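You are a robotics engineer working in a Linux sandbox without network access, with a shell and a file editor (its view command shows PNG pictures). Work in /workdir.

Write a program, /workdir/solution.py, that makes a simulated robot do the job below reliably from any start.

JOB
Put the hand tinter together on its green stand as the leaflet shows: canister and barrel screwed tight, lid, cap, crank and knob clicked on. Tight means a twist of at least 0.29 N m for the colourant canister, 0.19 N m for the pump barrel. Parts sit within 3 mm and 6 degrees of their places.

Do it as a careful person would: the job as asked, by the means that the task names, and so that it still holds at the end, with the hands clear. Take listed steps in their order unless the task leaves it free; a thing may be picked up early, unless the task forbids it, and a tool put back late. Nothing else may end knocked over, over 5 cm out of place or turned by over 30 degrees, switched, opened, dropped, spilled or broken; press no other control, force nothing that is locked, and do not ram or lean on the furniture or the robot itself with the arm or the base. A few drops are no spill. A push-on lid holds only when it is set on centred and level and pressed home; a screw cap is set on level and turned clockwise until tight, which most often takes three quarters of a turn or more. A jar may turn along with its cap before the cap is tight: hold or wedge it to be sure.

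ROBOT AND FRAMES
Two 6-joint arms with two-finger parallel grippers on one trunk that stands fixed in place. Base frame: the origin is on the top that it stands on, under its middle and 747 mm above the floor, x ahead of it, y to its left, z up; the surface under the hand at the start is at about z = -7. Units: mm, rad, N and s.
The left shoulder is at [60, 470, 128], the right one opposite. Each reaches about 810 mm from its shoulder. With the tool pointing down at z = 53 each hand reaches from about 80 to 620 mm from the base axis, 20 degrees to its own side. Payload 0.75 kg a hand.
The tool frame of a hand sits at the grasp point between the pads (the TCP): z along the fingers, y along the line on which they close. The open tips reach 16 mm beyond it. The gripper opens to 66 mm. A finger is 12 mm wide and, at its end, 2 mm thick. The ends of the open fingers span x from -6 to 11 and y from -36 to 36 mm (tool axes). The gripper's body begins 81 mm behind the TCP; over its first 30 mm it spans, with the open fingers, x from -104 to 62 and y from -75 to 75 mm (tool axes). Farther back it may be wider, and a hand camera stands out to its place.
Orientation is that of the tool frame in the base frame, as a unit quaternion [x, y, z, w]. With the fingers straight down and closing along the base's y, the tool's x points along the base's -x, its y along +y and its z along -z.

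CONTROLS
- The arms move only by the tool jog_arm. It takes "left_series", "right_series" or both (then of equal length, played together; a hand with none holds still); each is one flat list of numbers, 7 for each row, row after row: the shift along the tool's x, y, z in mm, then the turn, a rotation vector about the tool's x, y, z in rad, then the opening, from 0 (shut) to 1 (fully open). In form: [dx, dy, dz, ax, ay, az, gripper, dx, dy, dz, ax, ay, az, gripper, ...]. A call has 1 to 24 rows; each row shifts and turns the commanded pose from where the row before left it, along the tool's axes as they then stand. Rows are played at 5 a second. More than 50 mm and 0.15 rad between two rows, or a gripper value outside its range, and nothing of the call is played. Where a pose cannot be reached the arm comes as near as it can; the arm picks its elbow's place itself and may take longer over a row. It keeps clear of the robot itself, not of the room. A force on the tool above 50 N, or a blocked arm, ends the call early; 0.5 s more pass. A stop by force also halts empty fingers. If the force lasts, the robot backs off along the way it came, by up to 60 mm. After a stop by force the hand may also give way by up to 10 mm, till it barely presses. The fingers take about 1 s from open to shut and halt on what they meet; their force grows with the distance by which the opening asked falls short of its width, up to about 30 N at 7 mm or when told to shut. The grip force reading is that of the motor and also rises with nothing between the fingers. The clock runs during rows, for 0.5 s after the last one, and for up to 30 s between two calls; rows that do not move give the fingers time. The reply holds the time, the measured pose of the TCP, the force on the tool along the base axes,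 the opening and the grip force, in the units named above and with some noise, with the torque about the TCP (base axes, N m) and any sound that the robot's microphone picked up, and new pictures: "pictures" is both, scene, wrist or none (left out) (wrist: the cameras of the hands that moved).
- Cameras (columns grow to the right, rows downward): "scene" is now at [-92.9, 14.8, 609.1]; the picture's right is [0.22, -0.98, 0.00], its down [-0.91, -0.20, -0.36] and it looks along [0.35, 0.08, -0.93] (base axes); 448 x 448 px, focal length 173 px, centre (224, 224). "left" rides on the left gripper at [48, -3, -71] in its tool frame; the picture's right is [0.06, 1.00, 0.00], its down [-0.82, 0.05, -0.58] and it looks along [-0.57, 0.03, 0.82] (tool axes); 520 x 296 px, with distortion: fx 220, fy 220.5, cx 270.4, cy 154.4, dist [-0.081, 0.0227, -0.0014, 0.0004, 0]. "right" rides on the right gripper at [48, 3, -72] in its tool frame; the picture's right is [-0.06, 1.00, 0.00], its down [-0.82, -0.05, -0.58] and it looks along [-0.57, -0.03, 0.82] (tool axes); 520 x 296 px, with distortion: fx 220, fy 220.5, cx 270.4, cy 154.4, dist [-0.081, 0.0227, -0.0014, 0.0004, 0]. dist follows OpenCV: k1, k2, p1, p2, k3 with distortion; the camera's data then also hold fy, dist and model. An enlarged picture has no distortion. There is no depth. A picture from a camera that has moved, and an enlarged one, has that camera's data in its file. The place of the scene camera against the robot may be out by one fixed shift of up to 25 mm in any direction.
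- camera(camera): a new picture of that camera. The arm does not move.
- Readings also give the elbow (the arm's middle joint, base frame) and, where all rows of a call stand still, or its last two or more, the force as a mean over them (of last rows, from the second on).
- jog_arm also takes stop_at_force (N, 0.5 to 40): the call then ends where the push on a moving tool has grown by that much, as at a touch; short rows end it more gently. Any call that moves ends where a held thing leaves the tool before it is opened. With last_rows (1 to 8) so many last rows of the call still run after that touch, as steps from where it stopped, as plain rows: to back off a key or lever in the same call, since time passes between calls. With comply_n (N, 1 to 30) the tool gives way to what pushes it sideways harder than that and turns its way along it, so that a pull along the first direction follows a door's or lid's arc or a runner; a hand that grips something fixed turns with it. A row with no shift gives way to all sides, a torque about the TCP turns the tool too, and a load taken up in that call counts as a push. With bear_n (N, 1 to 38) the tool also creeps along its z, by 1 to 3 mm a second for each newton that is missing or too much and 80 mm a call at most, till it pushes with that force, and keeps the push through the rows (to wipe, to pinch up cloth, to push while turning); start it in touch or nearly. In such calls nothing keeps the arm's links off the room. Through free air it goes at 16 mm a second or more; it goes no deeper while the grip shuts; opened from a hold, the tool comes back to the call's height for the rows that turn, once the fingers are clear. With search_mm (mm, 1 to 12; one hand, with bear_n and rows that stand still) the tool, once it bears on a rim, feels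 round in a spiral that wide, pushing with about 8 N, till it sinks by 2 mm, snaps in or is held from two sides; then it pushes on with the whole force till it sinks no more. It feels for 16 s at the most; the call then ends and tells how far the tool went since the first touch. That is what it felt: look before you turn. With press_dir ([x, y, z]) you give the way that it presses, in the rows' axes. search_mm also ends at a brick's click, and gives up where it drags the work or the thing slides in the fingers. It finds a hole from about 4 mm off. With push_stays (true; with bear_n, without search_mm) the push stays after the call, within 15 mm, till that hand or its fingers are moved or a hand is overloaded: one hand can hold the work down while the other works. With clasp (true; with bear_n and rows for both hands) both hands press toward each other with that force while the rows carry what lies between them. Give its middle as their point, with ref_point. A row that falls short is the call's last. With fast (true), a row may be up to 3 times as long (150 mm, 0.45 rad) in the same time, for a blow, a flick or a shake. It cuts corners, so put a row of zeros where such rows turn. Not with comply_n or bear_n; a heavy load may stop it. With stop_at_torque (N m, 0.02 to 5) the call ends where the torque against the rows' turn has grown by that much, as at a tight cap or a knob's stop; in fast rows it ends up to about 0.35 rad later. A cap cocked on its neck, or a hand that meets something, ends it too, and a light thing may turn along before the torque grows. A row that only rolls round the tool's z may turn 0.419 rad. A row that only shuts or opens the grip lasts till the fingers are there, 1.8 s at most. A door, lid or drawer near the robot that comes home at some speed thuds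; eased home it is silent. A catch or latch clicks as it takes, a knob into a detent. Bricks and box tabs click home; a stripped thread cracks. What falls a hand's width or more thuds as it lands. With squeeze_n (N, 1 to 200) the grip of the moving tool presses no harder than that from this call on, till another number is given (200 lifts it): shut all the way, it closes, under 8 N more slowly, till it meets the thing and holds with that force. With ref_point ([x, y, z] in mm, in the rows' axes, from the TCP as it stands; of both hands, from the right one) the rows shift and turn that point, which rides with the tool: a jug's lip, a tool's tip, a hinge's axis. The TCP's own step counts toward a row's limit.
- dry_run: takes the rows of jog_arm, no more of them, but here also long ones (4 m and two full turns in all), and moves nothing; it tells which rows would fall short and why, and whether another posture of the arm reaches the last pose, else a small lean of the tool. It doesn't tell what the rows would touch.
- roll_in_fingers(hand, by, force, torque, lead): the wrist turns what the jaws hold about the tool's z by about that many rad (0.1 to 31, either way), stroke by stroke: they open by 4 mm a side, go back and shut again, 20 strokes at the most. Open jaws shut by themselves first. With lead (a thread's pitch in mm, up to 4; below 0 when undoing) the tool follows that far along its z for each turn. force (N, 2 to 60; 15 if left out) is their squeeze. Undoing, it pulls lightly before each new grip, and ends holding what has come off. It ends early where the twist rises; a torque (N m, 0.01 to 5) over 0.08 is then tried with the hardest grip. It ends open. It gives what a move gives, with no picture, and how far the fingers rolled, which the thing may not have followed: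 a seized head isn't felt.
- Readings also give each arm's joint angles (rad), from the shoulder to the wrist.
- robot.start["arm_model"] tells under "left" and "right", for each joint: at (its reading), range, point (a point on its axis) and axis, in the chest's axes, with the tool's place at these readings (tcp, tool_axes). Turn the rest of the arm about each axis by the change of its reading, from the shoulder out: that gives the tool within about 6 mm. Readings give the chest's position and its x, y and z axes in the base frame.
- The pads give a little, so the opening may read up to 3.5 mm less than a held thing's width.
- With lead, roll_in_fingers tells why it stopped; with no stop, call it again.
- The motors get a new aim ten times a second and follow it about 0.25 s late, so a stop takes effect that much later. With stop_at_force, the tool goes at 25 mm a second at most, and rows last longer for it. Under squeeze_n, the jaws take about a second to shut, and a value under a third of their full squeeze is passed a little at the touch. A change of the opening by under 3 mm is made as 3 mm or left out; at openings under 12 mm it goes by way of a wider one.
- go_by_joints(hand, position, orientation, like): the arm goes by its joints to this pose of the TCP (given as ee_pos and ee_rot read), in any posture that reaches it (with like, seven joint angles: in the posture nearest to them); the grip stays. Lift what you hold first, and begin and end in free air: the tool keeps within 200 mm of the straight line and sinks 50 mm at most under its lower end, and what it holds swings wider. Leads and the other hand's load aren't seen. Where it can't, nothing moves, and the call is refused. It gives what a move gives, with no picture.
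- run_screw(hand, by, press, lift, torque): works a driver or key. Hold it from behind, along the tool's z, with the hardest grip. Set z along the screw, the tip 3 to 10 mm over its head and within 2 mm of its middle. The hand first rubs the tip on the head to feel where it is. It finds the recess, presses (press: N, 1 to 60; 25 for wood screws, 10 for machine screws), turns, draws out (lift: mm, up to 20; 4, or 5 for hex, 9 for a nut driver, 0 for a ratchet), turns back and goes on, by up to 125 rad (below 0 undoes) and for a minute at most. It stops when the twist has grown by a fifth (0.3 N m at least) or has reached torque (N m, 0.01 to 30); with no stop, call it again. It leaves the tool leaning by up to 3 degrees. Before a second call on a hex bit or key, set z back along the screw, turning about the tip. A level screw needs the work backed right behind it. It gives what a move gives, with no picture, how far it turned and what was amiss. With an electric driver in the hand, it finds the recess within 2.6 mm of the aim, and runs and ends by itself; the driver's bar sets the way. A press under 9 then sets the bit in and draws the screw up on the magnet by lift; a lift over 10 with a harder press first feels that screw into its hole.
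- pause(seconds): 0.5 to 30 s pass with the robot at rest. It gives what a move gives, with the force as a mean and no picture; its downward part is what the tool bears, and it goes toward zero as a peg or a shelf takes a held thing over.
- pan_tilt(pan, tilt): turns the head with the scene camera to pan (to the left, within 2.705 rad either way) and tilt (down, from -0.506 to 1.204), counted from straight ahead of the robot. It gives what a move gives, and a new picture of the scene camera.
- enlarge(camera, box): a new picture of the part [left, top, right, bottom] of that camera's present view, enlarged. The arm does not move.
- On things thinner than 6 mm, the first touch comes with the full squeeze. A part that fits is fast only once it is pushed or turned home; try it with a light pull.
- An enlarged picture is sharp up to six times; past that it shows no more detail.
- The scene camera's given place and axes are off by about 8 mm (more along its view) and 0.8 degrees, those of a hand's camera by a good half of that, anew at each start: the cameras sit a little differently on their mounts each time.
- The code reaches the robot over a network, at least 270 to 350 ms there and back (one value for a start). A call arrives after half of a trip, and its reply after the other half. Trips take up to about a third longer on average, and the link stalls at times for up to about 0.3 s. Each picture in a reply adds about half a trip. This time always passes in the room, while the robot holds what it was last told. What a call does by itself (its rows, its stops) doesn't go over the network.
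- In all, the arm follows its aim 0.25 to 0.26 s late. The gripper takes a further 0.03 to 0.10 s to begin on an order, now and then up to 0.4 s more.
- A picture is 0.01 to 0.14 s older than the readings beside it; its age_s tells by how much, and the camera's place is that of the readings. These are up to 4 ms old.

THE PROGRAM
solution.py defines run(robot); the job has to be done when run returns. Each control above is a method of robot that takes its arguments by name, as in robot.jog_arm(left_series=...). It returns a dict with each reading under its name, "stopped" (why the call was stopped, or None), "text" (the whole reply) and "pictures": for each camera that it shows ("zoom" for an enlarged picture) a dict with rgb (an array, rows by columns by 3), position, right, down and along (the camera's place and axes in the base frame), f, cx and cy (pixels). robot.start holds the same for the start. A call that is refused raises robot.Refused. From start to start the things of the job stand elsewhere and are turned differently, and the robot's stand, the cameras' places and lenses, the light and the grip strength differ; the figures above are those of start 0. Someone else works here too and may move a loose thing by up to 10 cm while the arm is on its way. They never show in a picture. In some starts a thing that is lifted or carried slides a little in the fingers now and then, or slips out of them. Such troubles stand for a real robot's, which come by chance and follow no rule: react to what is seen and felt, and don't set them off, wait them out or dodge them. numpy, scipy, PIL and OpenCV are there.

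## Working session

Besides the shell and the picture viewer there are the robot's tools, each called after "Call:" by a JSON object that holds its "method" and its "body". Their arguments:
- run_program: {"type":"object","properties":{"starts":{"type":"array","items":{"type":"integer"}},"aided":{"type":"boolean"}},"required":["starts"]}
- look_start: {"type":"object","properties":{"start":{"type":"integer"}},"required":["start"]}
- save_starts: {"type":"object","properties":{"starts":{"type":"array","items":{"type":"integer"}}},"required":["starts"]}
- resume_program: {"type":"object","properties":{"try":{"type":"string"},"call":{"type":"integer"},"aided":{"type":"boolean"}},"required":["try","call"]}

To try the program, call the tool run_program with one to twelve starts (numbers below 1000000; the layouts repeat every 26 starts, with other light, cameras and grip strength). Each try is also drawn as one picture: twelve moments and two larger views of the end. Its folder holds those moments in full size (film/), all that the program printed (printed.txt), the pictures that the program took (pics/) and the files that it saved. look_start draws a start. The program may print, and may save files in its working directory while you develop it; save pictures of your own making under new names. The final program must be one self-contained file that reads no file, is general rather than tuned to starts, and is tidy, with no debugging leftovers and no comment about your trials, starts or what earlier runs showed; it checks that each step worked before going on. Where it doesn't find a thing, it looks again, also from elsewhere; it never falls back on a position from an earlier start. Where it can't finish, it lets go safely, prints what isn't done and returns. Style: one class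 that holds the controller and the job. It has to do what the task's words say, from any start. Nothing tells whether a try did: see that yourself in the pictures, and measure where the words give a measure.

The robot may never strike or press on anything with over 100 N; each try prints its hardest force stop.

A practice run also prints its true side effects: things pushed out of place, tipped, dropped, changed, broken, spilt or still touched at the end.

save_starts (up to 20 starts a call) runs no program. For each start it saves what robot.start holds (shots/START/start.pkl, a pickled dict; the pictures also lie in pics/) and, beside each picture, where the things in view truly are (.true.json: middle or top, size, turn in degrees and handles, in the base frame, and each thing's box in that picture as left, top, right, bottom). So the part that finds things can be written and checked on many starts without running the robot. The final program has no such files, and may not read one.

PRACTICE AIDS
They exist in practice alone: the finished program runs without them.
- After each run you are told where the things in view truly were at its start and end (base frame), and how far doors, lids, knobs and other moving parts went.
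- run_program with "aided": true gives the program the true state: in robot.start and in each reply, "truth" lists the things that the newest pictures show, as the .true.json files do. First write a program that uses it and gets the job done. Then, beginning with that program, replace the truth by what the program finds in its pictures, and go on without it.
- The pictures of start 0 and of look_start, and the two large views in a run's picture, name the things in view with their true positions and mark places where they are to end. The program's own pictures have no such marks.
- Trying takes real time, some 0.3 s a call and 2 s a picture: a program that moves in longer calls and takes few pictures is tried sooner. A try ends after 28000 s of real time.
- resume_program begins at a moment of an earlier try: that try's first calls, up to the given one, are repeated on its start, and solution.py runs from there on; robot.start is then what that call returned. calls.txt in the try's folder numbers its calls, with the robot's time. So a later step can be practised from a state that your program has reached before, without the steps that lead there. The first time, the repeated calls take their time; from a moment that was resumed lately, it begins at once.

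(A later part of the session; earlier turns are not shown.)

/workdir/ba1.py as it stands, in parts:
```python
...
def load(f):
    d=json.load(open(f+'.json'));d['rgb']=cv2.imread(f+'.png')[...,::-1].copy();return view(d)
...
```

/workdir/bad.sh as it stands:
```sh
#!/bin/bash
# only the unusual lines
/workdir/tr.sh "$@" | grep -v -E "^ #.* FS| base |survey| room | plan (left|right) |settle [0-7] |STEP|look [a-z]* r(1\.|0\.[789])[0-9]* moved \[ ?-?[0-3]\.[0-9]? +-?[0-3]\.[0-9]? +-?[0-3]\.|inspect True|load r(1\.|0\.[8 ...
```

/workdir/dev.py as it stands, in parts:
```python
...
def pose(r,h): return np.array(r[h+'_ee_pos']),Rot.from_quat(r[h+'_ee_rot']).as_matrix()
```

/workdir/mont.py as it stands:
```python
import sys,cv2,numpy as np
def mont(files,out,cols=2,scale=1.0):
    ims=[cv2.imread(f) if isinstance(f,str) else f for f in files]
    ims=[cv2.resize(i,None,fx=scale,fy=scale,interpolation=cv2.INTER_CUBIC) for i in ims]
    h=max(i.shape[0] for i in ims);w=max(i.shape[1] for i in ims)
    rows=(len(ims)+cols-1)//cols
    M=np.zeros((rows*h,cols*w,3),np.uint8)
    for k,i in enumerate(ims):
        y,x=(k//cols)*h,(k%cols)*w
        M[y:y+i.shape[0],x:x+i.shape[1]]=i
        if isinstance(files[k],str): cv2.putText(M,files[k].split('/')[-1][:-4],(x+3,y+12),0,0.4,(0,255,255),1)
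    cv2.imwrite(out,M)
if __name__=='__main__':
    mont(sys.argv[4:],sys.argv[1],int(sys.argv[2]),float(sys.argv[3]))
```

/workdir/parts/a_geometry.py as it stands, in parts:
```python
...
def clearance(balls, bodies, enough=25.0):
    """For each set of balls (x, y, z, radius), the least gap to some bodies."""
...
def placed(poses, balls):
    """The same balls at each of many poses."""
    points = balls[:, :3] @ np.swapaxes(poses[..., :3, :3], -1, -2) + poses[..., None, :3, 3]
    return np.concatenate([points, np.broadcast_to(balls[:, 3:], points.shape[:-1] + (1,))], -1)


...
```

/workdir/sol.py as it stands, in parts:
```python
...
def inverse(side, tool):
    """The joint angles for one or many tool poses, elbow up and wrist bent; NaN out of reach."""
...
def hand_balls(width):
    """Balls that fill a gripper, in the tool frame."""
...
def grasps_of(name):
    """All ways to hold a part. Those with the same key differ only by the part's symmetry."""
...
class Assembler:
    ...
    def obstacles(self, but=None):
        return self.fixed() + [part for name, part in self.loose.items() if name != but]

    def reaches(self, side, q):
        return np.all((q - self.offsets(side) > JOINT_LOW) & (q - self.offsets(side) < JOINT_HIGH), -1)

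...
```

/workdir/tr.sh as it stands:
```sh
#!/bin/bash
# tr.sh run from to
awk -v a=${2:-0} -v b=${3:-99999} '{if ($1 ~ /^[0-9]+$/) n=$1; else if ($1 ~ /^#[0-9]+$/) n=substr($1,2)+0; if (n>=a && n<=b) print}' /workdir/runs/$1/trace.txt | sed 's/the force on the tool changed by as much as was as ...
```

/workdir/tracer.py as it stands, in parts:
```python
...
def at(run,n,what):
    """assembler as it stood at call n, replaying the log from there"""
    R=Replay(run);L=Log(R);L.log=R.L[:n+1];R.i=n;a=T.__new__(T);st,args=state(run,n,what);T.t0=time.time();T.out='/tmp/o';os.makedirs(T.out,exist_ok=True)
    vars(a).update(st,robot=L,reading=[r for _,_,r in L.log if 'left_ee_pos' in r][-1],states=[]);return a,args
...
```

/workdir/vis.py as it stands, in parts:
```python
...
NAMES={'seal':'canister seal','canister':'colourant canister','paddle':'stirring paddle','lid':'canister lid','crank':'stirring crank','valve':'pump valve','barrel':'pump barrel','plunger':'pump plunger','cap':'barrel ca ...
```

```bash
cd /workdir && cat > t17.py <<'E'
# last true heading of crank and paddle against the stand
from tracer import *
for d in sorted(glob.glob('runs/'+sys.argv[1])):
    if not os.path.exists(d+'/log.pkl'): continue
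    L=pickle.load(open(d+'/log.pkl','rb'));tr={}
    for _,_,r in L:
        for t in r.get('truth',[]): tr[t['name']]=t
    if not tr: print(d,'no truth');continue
    st=[v for k,v in tr.items() if 'stand' in k][0]
    print(d[5:],*['%s %.0f z%.0f'%(n,(tr[NAMES[n]]['yaw']-st['yaw']+180)%360-180,tr[NAMES[n]]['centre'][2]) for n in('crank','paddle','lid','cap','knob')])
E
./py t17.py '04[49]*'; ./bad.sh 049_start6 | tail -50
```

```text
 #436 left hand would fall short: row 1 (row 1: the arm would meet the robot's body; short by 28.0 mm and 0.227 rad; no clear posture reache
 #437 left hand would fall short: row 1 (row 1: the arm would meet the robot's body; short by 28.0 mm and 0.227 rad; no clear posture reache
 #438 left hand would fall short: row 1 (row 1: the arm would meet the robot's body; short by 28.0 mm and 0.227 rad; no clear posture reache
 #439 left hand would fall short: row 1 (row 1: the arm would meet the robot's body; short by 28.0 mm and 0.227 rad; no clear posture reache
 #440 left hand would fall short: row 1 (row 1: the arm would meet the robot's body; short by 28.0 mm and 0.227 rad; no clear posture reache
 #441 left hand would fall short: row 1 (row 1: the arm would meet the robot's body; short by 28.0 mm and 0.227 rad; no clear posture reache
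 #442 left hand would fall short: row 1 (row 1: the arm would meet the robot's body; short by 28.0 mm and 0.227 rad; no clear posture reache
 #443 left hand would fall short: row 1 (row 1: the arm would meet the robot's body; short by 28.0 mm and 0.227 rad; no clear posture reache
 #444 left hand would fall short: row 1 (row 1: the arm would meet the robot's body; short by 28.0 mm and 0.227 rad; no clear posture reache
 #445 left hand would fall short: row 1 (row 1: the arm would meet the robot's body; short by 28.0 mm and 0.227 rad; no clear posture reache
 #464 left hand would fall short: row 1 (row 1: the arm would meet the robot's body; short by 7.0 mm and 0.0 rad; no clear posture reaches t
 #465 left hand would fall short: row 1 (row 1: the arm would meet the robot's body; short by 7.0 mm and 0.0 rad; no clear posture reaches t
 #466 left hand would fall short: row 1 (row 1: the arm would meet the robot's body; short by 1.0 mm and 0.087 rad; no clear posture reaches
 #467 left hand would fall short: row 1 (row 1: the arm would meet the robot's body; short by 7.0 mm and 0.0 rad; no clear posture reaches t
 #468 left hand would fall short: row 1 (row 1: the arm would meet the robot's body; short by 1.0 mm and 0.087 rad; no clear posture reaches
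 #469 left hand would fall short: row 1 (row 1: the arm would meet the robot's body; short by 7.0 mm and 0.0 rad; no clear posture reaches t
 #470 left hand would fall short: row 1 (row 1: the arm would meet the robot's body; short by 1.0 mm and 0.087 rad; no clear posture reaches
 #471 left hand would fall short: row 1 (row 1: the arm would meet the robot's body; short by 7.0 mm and 0.0 rad; no clear posture reaches t
 #472 left hand would fall short: row 1 (row 1: the arm would meet the robot's body; short by 1.0 mm and 0.087 rad; no clear posture reaches
 #473 left hand would fall short: row 1 (row 1: the arm would meet the robot's body; short by 7.0 mm and 0.0 rad; no clear posture reaches t
crank: no hand can get at it
 474 t2934 search crank
 508 t3036 look crank LOST
 508 t3036 search crank
 543 t3149 look crank LOST
 543 t3149 search crank
 578 t3236 plan NONE
 583 t3258 look crank LOST
 583 t3258 search crank
 620 t3361 plan NONE
 626 t3380 look crank LOST
 626 t3380 search crank
 664 t3509 look crank LOST
 664 t3509 search crank
 716 t3653 plan NONE
crank: no hand can get at it
 717 t3662 search crank
 753 t3769 look crank r0.57 moved [3.9 0.8 0.6] tilt 0 sunk 0.2
 761 t3784 take left score -15.1 slant 30 site 14 w 0.0 [175.1 430.8 10.3]
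crank: the grip missed
 763 t3787 search crank
 812 t3945 look crank LOST
 812 t3945 search crank
 845 t4050 look crank LOST
 845 t4050 search crank
 879 t4159 look crank r0.57 moved [-20.6 31.9 -4.8] tilt 90 sunk -0.0
 879 t4159 plan NONE
crank: no hand can get at it
Giving up: the crank could not be fitted. Not done: crank, valve, barrel, plunger, cap, collar, knob.
 881 t4168 END ['crank', 'valve', 'barrel', 'plunger', 'cap', 'collar', 'knob'] 6529s cpu 3602 mem 358Traceback (most recent call last):
  File "/workdir/t17.py", line 9, in <module>
    st=[v for k,v in tr.items() if 'stand' in k][0]
       ~~~~~~~~~~~~~~~~~~~~~~~~~~~~~~~~~~~~~~~~~^^^
IndexError: list index out of range
```

```bash
cd /workdir && grep -n NAMES vis.py | head -3; ./py - <<'E'
import pickle
L=pickle.load(open('runs/049_start6/log.pkl','rb'))
print([t['name'] for t in L[0][2]['truth']]);print([t for t in L[0][2]['truth'] if 'crank' in t['name']])
E
./tr.sh 049_start6 290 335 | cut -c1-150; ls runs/049_start6/*.jpg | sed 's/.*\///' | tr '\n' ' '
```

```text
20:NAMES={'seal':'canister seal','canister':'colourant canister','paddle':'stirring paddle','lid':'canister lid','crank':'stirring crank','valve':'pump valve','barrel':'pump barrel','plunger':'pump plunger','cap':'barrel cap','collar':'dose collar','knob':'plunger knob'}
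['canister seal', 'stirring paddle', 'pump plunger', 'dose collar', 'colourant canister', 'canister lid', 'stirring crank', 'pump barrel', 'barrel cap', 'plunger knob', 'leaflet', 'teal t-shirt']
[{'name': 'stirring crank', 'centre': [221.0, 451.0, -1.0], 'size': [52.0, 22.0, 27.0], 'yaw': -8.0, 'tilt': 90, 'foot_top_z': [-16.0, 13.0]}]
 298 t548 settle 4 [-0.1 0.8 -4.7] [ 0.9 -0.3 -4.7]
 #301 heard: snap F [-7.9, 5.0, 30.4] Tz -0.03 w 30.4 {'bear_n': 25}
 304 t556 base s0.77 sh0.42 [-0.3 0.2 0.2]
 304 t556 inspect True r1.17 s0.94 sh0.93 [-0. 0.8 1. ] [-0.3 -0. 0.3] T [ 0. -2.] yaw-87 tilt0 foot180
 304 t556 STEP crank 748s
 304 t556 plan left via [435.1 463.5] z0.0 -48.9 4.0s
 #305 left hand would fall short: row 1 (row 1: the arm would meet the robot's body; short by 5.0 mm and 0.035 rad; no clear posture reaches the last 
 305 t556 plan left via [435.1 463.5] z0.0 -50.3 6.2s
 #306 left hand would fall short: row 1 (row 1: the arm would meet the robot's body; short by 9.0 mm and 0.017 rad; no clear posture reaches the last 
 306 t556 plan left via [435.1 463.5] z0.0 -98.9 9.1s
 #307 left hand would fall short: row 1 (row 1: the arm would meet the robot's body; short by 5.0 mm and 0.035 rad; no clear posture reaches the last 
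 307 t556 plan left via [435.1 463.5] z0.0 -100.3 4.9s
 #308 left hand would fall short: row 1 (row 1: the arm would meet the robot's body; short by 9.0 mm and 0.017 rad; no clear posture reaches the last 
 308 t556 plan left via [435.1 463.5] z0.0 -148.9 7.9s
 #309 left hand would fall short: row 1 (row 1: the arm would meet the robot's body; short by 5.0 mm and 0.035 rad; no clear posture reaches the last 
 309 t556 plan left via [435.1 463.5] z0.0 -150.3 8.8s
 #310 left hand would fall short: row 1 (row 1: the arm would meet the robot's body; short by 9.0 mm and 0.017 rad; no clear posture reaches the last 
 310 t556 plan left via [435.1 463.5] z0.0 -198.9 9.9s
 #311 left hand would fall short: row 1 (row 1: the arm would meet the robot's body; short by 5.0 mm and 0.035 rad; no clear posture reaches the last 
 311 t556 plan left via [435.1 463.5] z0.0 -200.3 7.2s
 #312 left hand would fall short: row 1 (row 1: the arm would meet the robot's body; short by 9.0 mm and 0.017 rad; no clear posture reaches the last 
 312 t556 plan left via [435.1 463.5] z0.0 -248.9 9.1s
 #313 left hand would fall short: row 1 (row 1: the arm would meet the robot's body; short by 5.0 mm and 0.035 rad; no clear posture reaches the last 
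 313 t556 plan left via [435.1 463.5] z0.0 -250.3 8.7s
 #314 left hand would fall short: row 1 (row 1: the arm would meet the robot's body; short by 9.0 mm and 0.017 rad; no clear posture reaches the last 
 318 t625 look crank r1.04 moved [-2.2 -0.2 0.2] tilt 90 sunk -0.2
 318 t625 plan left via [435.1 463.5] z0.0 -289.9 13.8s
 #319 left hand would fall short: row 1 (row 1: the arm would meet the robot's body; short by 80.0 mm and 0.314 rad; no clear posture reaches the last
 319 t625 plan left via [435.1 463.5] z0.0 -291.8 11.5s
 #320 left hand would fall short: row 1 (row 1: the arm would meet the robot's body; short by 68.0 mm and 0.89 rad; no clear posture reaches the last 
 320 t625 plan left via [435.1 463.5] z0.0 -339.9 10.3s
 #321 left hand would fall short: row 1 (row 1: the arm would meet the robot's body; short by 80.0 mm and 0.314 rad; no clear posture reaches the last
 321 t625 plan left via [435.1 463.5] z0.0 -341.8 18.4s
 #322 left hand would fall short: row 1 (row 1: the arm would meet the robot's body; short by 68.0 mm and 0.89 rad; no clear posture reaches the last 
 322 t625 plan left via [435.1 463.5] z0.0 -389.9 16.2s
 #323 left hand would fall short: row 1 (row 1: the arm would meet the robot's body; short by 80.0 mm and 0.314 rad; no clear posture reaches the last
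 323 t625 plan left via [435.1 463.5] z0.0 -391.8 17.2s
 #324 left hand would fall short: row 1 (row 1: the arm would meet the robot's body; short by 68.0 mm and 0.89 rad; no clear posture reaches the last 
 324 t625 plan left via [435.1 463.5] z0.0 -439.9 14.0s
 #325 left hand would fall short: row 1 (row 1: the arm would meet the robot's body; short by 80.0 mm and 0.314 rad; no clear posture reaches the last
 325 t625 plan left via [435.1 463.5] z0.0 -441.8 12.9s
 #326 left hand would fall short: row 1 (row 1: the arm would meet the robot's body; short by 68.0 mm and 0.89 rad; no clear posture reaches the last 
 326 t625 plan left via [435.1 463.5] z0.0 -489.9 16.2s
 #327 left hand would fall short: row 1 (row 1: the arm would meet the robot's body; short by 80.0 mm and 0.314 rad; no clear posture reaches the last
 327 t625 plan left via [435.1 463.5] z0.0 -491.8 13.7s
 #328 left hand would fall short: row 1 (row 1: the arm would meet the robot's body; short by 68.0 mm and 0.89 rad; no clear posture reaches the last 
 331 t740 look crank r1.02 moved [ 1.6 1.3 -0.9] tilt 90 sunk -1.1
 331 t740 plan left via [435.1 463.5] z0.0 -540.2 12.0s
 #332 left hand would fall short: row 1 (row 1: the arm would meet the robot's body; short by 115.0 mm and 1.396 rad; no clear posture reaches the las
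 332 t740 plan left via [435.1 463.5] z0.0 -541.8 14.8s
 #333 left hand would fall short: row 1 (row 1: the arm would meet the robot's body; short by 158.0 mm and 0.803 rad; no clear posture reaches the las
 333 t740 plan left via [435.1 463.5] z0.0 -590.2 18.9s
 #334 left hand would fall short: row 1 (row 1: the arm would meet the robot's body; short by 115.0 mm and 1.396 rad; no clear posture reaches the las
 334 t740 plan left via [435.1 463.5] z0.0 -591.8 16.8s
 #335 left hand would fall short: row 1 (row 1: the arm would meet the robot's body; short by 158.0 mm and 0.803 rad; no clear posture reaches the las
 335 t740 plan left via [435.1 463.5] z0.0 -640.2 16.8s
v0058_survey.jpg v0065_look.jpg v0069_look.jpg v0082_load.jpg v0101_inspect.jpg v0106_look.jpg v0110_look.jpg v0124_load.jpg v0140_inspect.jpg v0177_inspect.jpg v0182_look.jpg v0186_look.jpg v0198_load.jpg v0234_inspect.jpg v0240_inspect.jpg v0245_look.jpg v0249_look.jpg v0261_load.jpg v0289_inspect.jpg v0304_inspect.jpg v0318_look.jpg v0331_look.jpg v0350_survey.jpg v0364_look.jpg v0380_look.jpg v0401_survey.jpg v0415_look.jpg v0424_look.jpg v0435_look.jpg v0453_look.jpg v0463_look.jpg v0482_survey.jpg v0497_survey.jpg v0500_survey.jpg v0503_survey.jpg v0508_look.jpg v0508_survey.jpg v0516_survey.jpg v0531_survey.jpg v0535_survey.jpg v0543_look.jpg v0543_survey.jpg v0551_survey.jpg v0566_survey.jpg v0571_survey.jpg v0574_survey.jpg v0578_survey.jpg v0583_look.jpg v0583_survey.jpg v0590_survey.jpg v0605_survey.jpg v0610_survey.jpg v0614_survey.jpg v0620_survey.jpg v0626_look.jpg v0626_survey.jpg v0635_survey.jpg v0650_survey.jpg v0655_survey.jpg v0664_look.jpg v0664_survey.jpg v0672_survey.jpg v0687_survey.jpg v0693_survey.jpg v0701_survey.jpg v0705_survey.jpg v0708_survey.jpg v0712_survey.jpg v0716_survey.jpg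 v0724_survey.jpg v0739_survey.jpg v0742_survey.jpg v0745_survey.jpg v0753_look.jpg v0770_survey.jpg v0785_survey.jpg v0788_survey.jpg v0792_survey.jpg v0796_survey.jpg v0802_survey.jpg v0807_survey.jpg v0812_look.jpg v0812_survey.jpg v0820_survey.jpg v0835_survey.jpg v0839_survey.jpg v0845_look.jpg v0845_survey.jpg v0853_survey.jpg v0868_survey.jpg v0872_survey.jpg v0879_look.jpg 
```

```bash
cd /workdir && python3 mont.py /tmp/m.jpg 2 0.8 runs/049_start6/v0318_look.jpg runs/049_start6/v0331_look.jpg; ./py - <<'E'
import cv2
im=cv2.imread('/workdir/runs/049_start6/v0058_survey.jpg');print(im.shape);cv2.imwrite('/tmp/n.jpg',cv2.resize(im,None,fx=.7,fy=.7,interpolation=cv2.INTER_AREA))
import pickle
L=pickle.load(open('runs/049_start6/log.pkl','rb'))
for i in (305,306,319,466): print(L[i][2]['text'])
E
sed -i "s/st=\[v for k,v in tr.items() if 'stand' in k\]\[0\]/st={'yaw':loads(pickle.load(open(d+'\/states.pkl','rb'))[-1][3])['errors'][33]\/DEG}/" t17.py; ./py t17.py '04[49]*'
```

```text
(851, 1254, 3)
left hand would fall short: row 1 (row 1: the arm would meet the robot's body; short by 5.0 mm and 0.035 rad; no clear posture reaches the last pose from here; it does with the tool turned by [-0.262, 0.052, 0.035] rad about the base axes)
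left hand would fall short: row 1 (row 1: the arm would meet the robot's body; short by 9.0 mm and 0.017 rad; no clear posture reaches the last pose from here; it does with the tool turned by [0.052, 0.244, 0.105] rad about the base axes)
left hand would fall short: row 1 (row 1: the arm would meet the robot's body; short by 80.0 mm and 0.314 rad; no clear posture reaches the last pose from here; it does with the tool turned by [0.052, 0.244, 0.105] rad about the base axes)
left hand would fall short: row 1 (row 1: the arm would meet the robot's body; short by 1.0 mm and 0.087 rad; no clear posture reaches the last pose from here; it does with the tool turned by [-0.262, 0.052, 0.035] rad about the base axes)
044_start12 crank 67 z3 paddle 0 z55 lid -73 z3 cap 90 z3 knob 92 z7
044_start26 crank -1 z203 paddle -1 z144 lid -4 z178 cap -137 z160 knob -170 z200
044_start27 crank -0 z205 paddle 1 z146 lid 35 z180 cap -29 z163 knob -99 z202
044_start28 crank -1 z206 paddle -0 z147 lid 159 z181 cap -91 z163 knob -46 z202
044_start30 crank -0 z206 paddle 2 z147 lid 60 z181 cap -178 z163 knob -89 z202
044_start34 crank -0 z202 paddle 3 z143 lid -120 z177 cap 117 z159 knob 179 z199
044_start37 crank -2 z209 paddle 2 z150 lid -154 z184 cap 134 z166 knob -34 z206
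044_start5 crank 0 z207 paddle 0 z148 lid -82 z182 cap 85 z164 knob 152 z204
044_start9 crank -2 z202 paddle 0 z143 lid 3 z177 cap -175 z0 knob -56 z4
049_start12 crank 67 z3 paddle 0 z55 lid -73 z3 cap 90 z3 knob 92 z7
049_start29 crank -0 z206 paddle 1 z147 lid -86 z181 cap -96 z164 knob 74 z203
049_start31 crank 0 z207 paddle -1 z148 lid -83 z182 cap 86 z164 knob 153 z204
049_start33 crank -0 z203 paddle 1 z144 lid -157 z179 cap -1 z160 knob 165 z200
049_start35 crank -2 z202 paddle 3 z143 lid 4 z177 cap -87 z159 knob -101 z198
049_start36 crank 1 z204 paddle -2 z145 lid 41 z179 cap 143 z161 knob 73 z200
049_start38 crank 67 z3 paddle 0 z55 lid -73 z3 cap 90 z3 knob 92 z7
049_start52 crank 0 z203 paddle -3 z144 lid -3 z179 cap -135 z160 knob -172 z200
049_start53 crank -1 z205 paddle 3 z146 lid 34 z180 cap -106 z163 knob -98 z202
049_start54 crank -2 z206 paddle -1 z147 lid 111 z181 cap -90 z163 knob -47 z203
049_start56 crank -0 z206 paddle -0 z147 lid 104 z181 cap 122 z163 knob -88 z202
049_start6 crank 97 z-1 paddle 2 z142 lid -87 z176 cap -123 z-1 knob -34 z3
```

View /tmp/n.jpg

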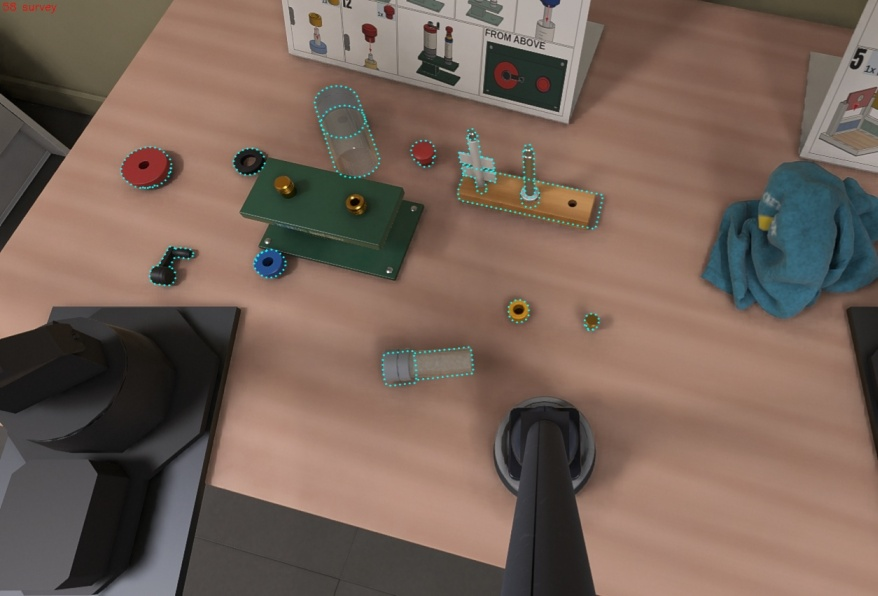

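View /tmp/m.jpg

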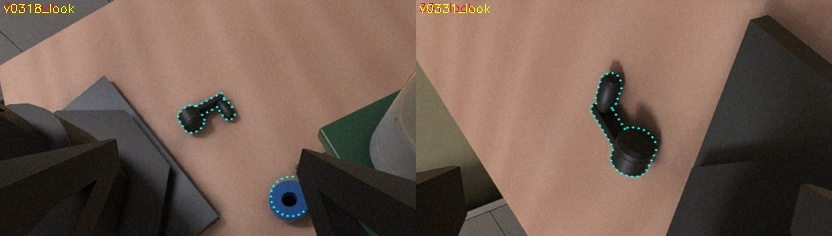

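```bash
cd /workdir && cat > /tmp/a.py <<'E'
from tracer import *
a,_=at('049_start6',304,'plan')
name='crank';pose=a.loose[name].pose;g=grasps_of(name);tools=pose@g.tools
idx=np.flatnonzero((tools[:,2,2]<-.3)&(abs(tools[:,2,1])<.55));print(len(g.tools),len(idx))
for i in idx:
    t=tools[i];k=g.key[i];q=inverse('left',t);hb=hand_balls(g.opening[i]);b=placed(t[None],hb)
    print('rank',k//360**3,'slant',k//360**2%360,'roll',k//360%360,'around',k%360,'z',t[:3,2],'reach',a.reaches('left',q),'low %.1f'%((b[0,:,2]-b[0,:,3]).min()-a.table.height),'trunk %.0f'%clearance(b,a.trunk,50)[0],'all %.0f'%clearance(b,a.obstacles(name),50)[0],'cost %.1f'%g.cost[i]) if k//360**2%360 in(48,70,90,110) and k//360%360==0 else 0
E
./py /tmp/a.py; cat t3.py; cat parts/a_geometry.py | sed -n 20,184p
```

```text
698 57
rank 0 slant 48 roll 0 around 300 z [ 0.4  0.6 -0.7] reach True low -1.5 trunk -12 all -12 cost 8.6
rank 0 slant 70 roll 0 around 300 z [ 0.4  0.3 -0.9] reach False low -0.6 trunk -38 all -38 cost 11.4
rank 1 slant 48 roll 0 around 255 z [-0.2  0.7 -0.7] reach True low -0.3 trunk 26 all -36 cost 9.4
rank 1 slant 70 roll 0 around 255 z [-0.3  0.4 -0.9] reach True low 0.9 trunk 31 all -4 cost 12.8
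rank 1 slant 48 roll 0 around 270 z [-0.   0.7 -0.7] reach True low 3.6 trunk 15 all -6 cost 9.4
rank 1 slant 70 roll 0 around 270 z [-0.1  0.4 -0.9] reach True low 4.9 trunk 15 all 15 cost 12.8
rank 1 slant 48 roll 0 around 285 z [ 0.2  0.7 -0.7] reach True low 3.9 trunk 1 all 1 cost 9.4
rank 1 slant 70 roll 0 around 285 z [ 0.2  0.3 -0.9] reach True low 5.2 trunk -14 all -14 cost 12.8
rank 1 slant 48 roll 0 around 300 z [ 0.4  0.6 -0.7] reach True low -0.1 trunk -10 all -10 cost 7.5
rank 1 slant 70 roll 0 around 300 z [ 0.4  0.3 -0.9] reach True low 1.1 trunk -38 all -38 cost 11.3
rank 1 slant 90 roll 0 around 300 z [ 0.4 -0.  -0.9] reach False low 2.5 trunk -43 all -43 cost 15.1
rank 1 slant 110 roll 0 around 300 z [ 0.3 -0.4 -0.9] reach False low 1.1 trunk -38 all -38 cost 17.2
from tracer import *
T.say=lambda *x:None
a,_=at('040_start8',36,'step');a.racked=set()
for st in STEPS:
    old=a.loose[st.name];out=[]
    R=[r for r in KINDS[st.name].rests if st.name in sys.argv[1:] or len(sys.argv)<2];seen=set()
    for r in R:
        k=tuple(r[2,:3].round(1))
        if k in seen: continue
        seen.add(k)
        for yaw in ((0,90,180,270) if abs(r[2,2])<.99 else (0,)):
            P=shift(380,260,a.table.height)@turn(Z,yaw*DEG)@r;ch=[];t=time.time()
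            for i in range(4):
                a.note(st.name,Record(solids=old.solids,pose=P,place=apply(P,middle_of(old.solids)),level=0));p=a.plan(st,None)
                ch.append('%s%.0f'%('D' if p.direct else 'v%.0f:'%np.degrees(np.arccos(p.goal[2,2].clip(-1,1))),p.score) if p else 'XX')
                if not p or p.direct: break
                P=p.goal
            out.append('%.0f/%d %s'%(np.degrees(np.arccos(r[2,2].clip(-1,1))),yaw,'>'.join(ch)))
    print(st.name,' | '.join(out))
    a.loose.pop(st.name,None);a.mounted[st.name]=body(SHAPES[st.name],a.on_stand(st.x,st.home))

DEG = np.pi / 180
X, Y, Z = np.eye(3)


# ---------------------------------------------------------------- poses

def frame(rotation=np.eye(3), position=(0, 0, 0)):
    pose = np.eye(4)
    pose[:3, :3], pose[:3, 3] = rotation, position
    return pose


def shift(*position):
    return frame(position=position)


def turn(axis, angle):
    """The pose that turns about a unit axis through the origin; many angles give many poses."""
    x, y, z = axis
    k = np.array([[0, -z, y, 0], [z, 0, -x, 0], [-y, x, 0, 0], [0, 0, 0, 0]])
    angle = np.asarray(angle)[..., None, None]
    return np.eye(4) + np.sin(angle) * k + (1 - np.cos(angle)) * (k @ k)


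def twist(vector):
    """The pose of six numbers: a shift and a rotation vector."""
    return frame(Rotation.from_rotvec(vector[3:]).as_matrix(), vector[:3])


def untwist(pose):
    return np.r_[pose[:3, 3], Rotation.from_matrix(pose[:3, :3]).as_rotvec()]


def apply(pose, points):
    return np.asarray(points) @ pose[:3, :3].T + pose[:3, 3]


def unit(vector):
    return vector / np.maximum(norm(vector, axis=-1, keepdims=True), 1e-9)


def angle_between(a, b):
    return np.arccos(np.clip(((a[:3, :3] * b[:3, :3]).sum() - 1) / 2, -1, 1))


def between(start, end, step, angle=0.1):
    """Poses along a straight line, at most step and angle apart, without the first."""
    way, spin = end[:3, 3] - start[:3, 3], untwist(inv(start) @ end)[3:]
    shares = np.linspace(0, 1, int(max(norm(way) / step, norm(spin) / angle)) + 2)[1:]
    poses = start @ turn(unit(spin), norm(spin) * shares)
    poses[:, :3, 3] += shares[:, None] * way
    return poses


def pointing(heading, tilt=0.0, roll=0.0):
    """A tool that points down, raised by tilt toward heading, then rolled."""
    return turn(Z, heading) @ turn(Y, np.pi - tilt) @ turn(Z, roll)


# ---------------------------------------------------------------- solids

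def solid(colour, points):
    hull = ConvexHull(points)
    corners = hull.points[hull.vertices]
    middle = (corners.min(0) + corners.max(0)) / 2
    return Record(colour=colour, corners=corners, middle=middle,
                  radius=norm(corners - middle, axis=1).max(),
                  planes=np.unique(hull.equations.round(5), axis=0))


def turned(colour, *profile, x=0.0):
    """A solid of revolution from (radius, height) pairs."""
    angles = np.linspace(0, 2 * np.pi, 36, endpoint=False)
    return solid(colour, [(x + r * np.cos(a), r * np.sin(a), z)
                          for r, z in profile for a in angles])


def box(colour, xs, ys, zs, bevel=0.0):
    insets = bevel * (1 - np.eye(3))
    return solid(colour, [(x, y, z) for i, j, k in insets for x in (xs[0] + i, xs[1] - i)
                          for y in (ys[0] + j, ys[1] - j) for z in (zs[0] + k, zs[1] - k)])


def moved(solids, pose):
    return [solid(s.colour, apply(pose, s.corners)) for s in solids]


def body(solids, pose):
    return Record(solids=solids, pose=pose)


def opaque(thing):
    return body([s for s in thing.solids if s.colour != 'clear'], thing.pose)


def corners_of(solids):
    return np.vstack([s.corners for s in solids])


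def middle_of(solids):
    corners = corners_of(solids)
    return (corners.min(0) + corners.max(0)) / 2


def size_of(solids):
    return norm(np.ptp(corners_of(solids), axis=0))


def cast(bodies, eye, rays, skip=None):
    """How far each ray runs to the first solid, and that solid's colour."""
    depth = np.full(len(rays), np.inf)
    colour = np.full(len(rays), '', object)
    for b in bodies:
        start, ways = apply(inv(b.pose), eye), rays @ b.pose[:3, :3]
        for s in b.solids:
            gap = s.middle - start
            near = np.flatnonzero(gap @ gap - (ways @ gap) ** 2 < s.radius ** 2)
            if s is skip or not len(near):
                continue
            slope = ways[near] @ s.planes[:, :3].T + 1e-12
            run = -(s.planes[:, :3] @ start + s.planes[:, 3]) / slope
            enter = np.where(slope < 0, run, -np.inf).max(1)
            leave = np.where(slope > 0, run, np.inf).min(1)
            first = (0 < enter) & (enter < leave) & (enter < depth[near])
            depth[near[first]], colour[near[first]] = enter[first], s.colour
    return depth, colour


def clearance(balls, bodies, enough=25.0):
    """For each set of balls (x, y, z, radius), the least gap to some bodies."""
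    points, radii = balls.reshape(-1, 4)[:, :3], balls.reshape(-1, 4)[:, 3]
    gaps = np.full(len(points), float(enough))
    if not len(points):
        return np.zeros(0)
    low, high = points.T - radii - enough, points.T + radii + enough
    least, most = low.min(1), high.max(1)
    for b in bodies:
        for s in b.solids:
            corners = apply(b.pose, s.corners)
            first, last = corners.min(0), corners.max(0)
            if np.all(first < most) and np.all(last > least):
                near = np.flatnonzero(((first[:, None] < high) & (last[:, None] > low)).all(0))
                planes = s.planes @ inv(b.pose)
                for some in np.array_split(near, len(near) // 4000 + 1):
                    outside = (points[some] @ planes[:, :3].T + planes[:, 3]).max(1)
                    gaps[some] = np.minimum(gaps[some], outside - radii[some])
    return gaps.reshape(balls.shape[:-1]).min(-1)


def placed(poses, balls):
    """The same balls at each of many poses."""
    points = balls[:, :3] @ np.swapaxes(poses[..., :3, :3], -1, -2) + poses[..., None, :3, 3]
    return np.concatenate([points, np.broadcast_to(balls[:, 3:], points.shape[:-1] + (1,))], -1)


def skin(solids):
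    """Small balls spread over some solids."""
    points = []
    for s in solids:
        corners = s.corners[::max(1, len(s.corners) // 30)]
        low, high = s.corners[:, 2].min(), s.corners[:, 2].max()
        points += [corners] + [corners[::2] * (1, 1, 0) + z * Z for z in np.arange(low + 14, high - 5, 14)]
    return np.c_[np.vstack(points), np.ones(sum(map(len, points)))]
```

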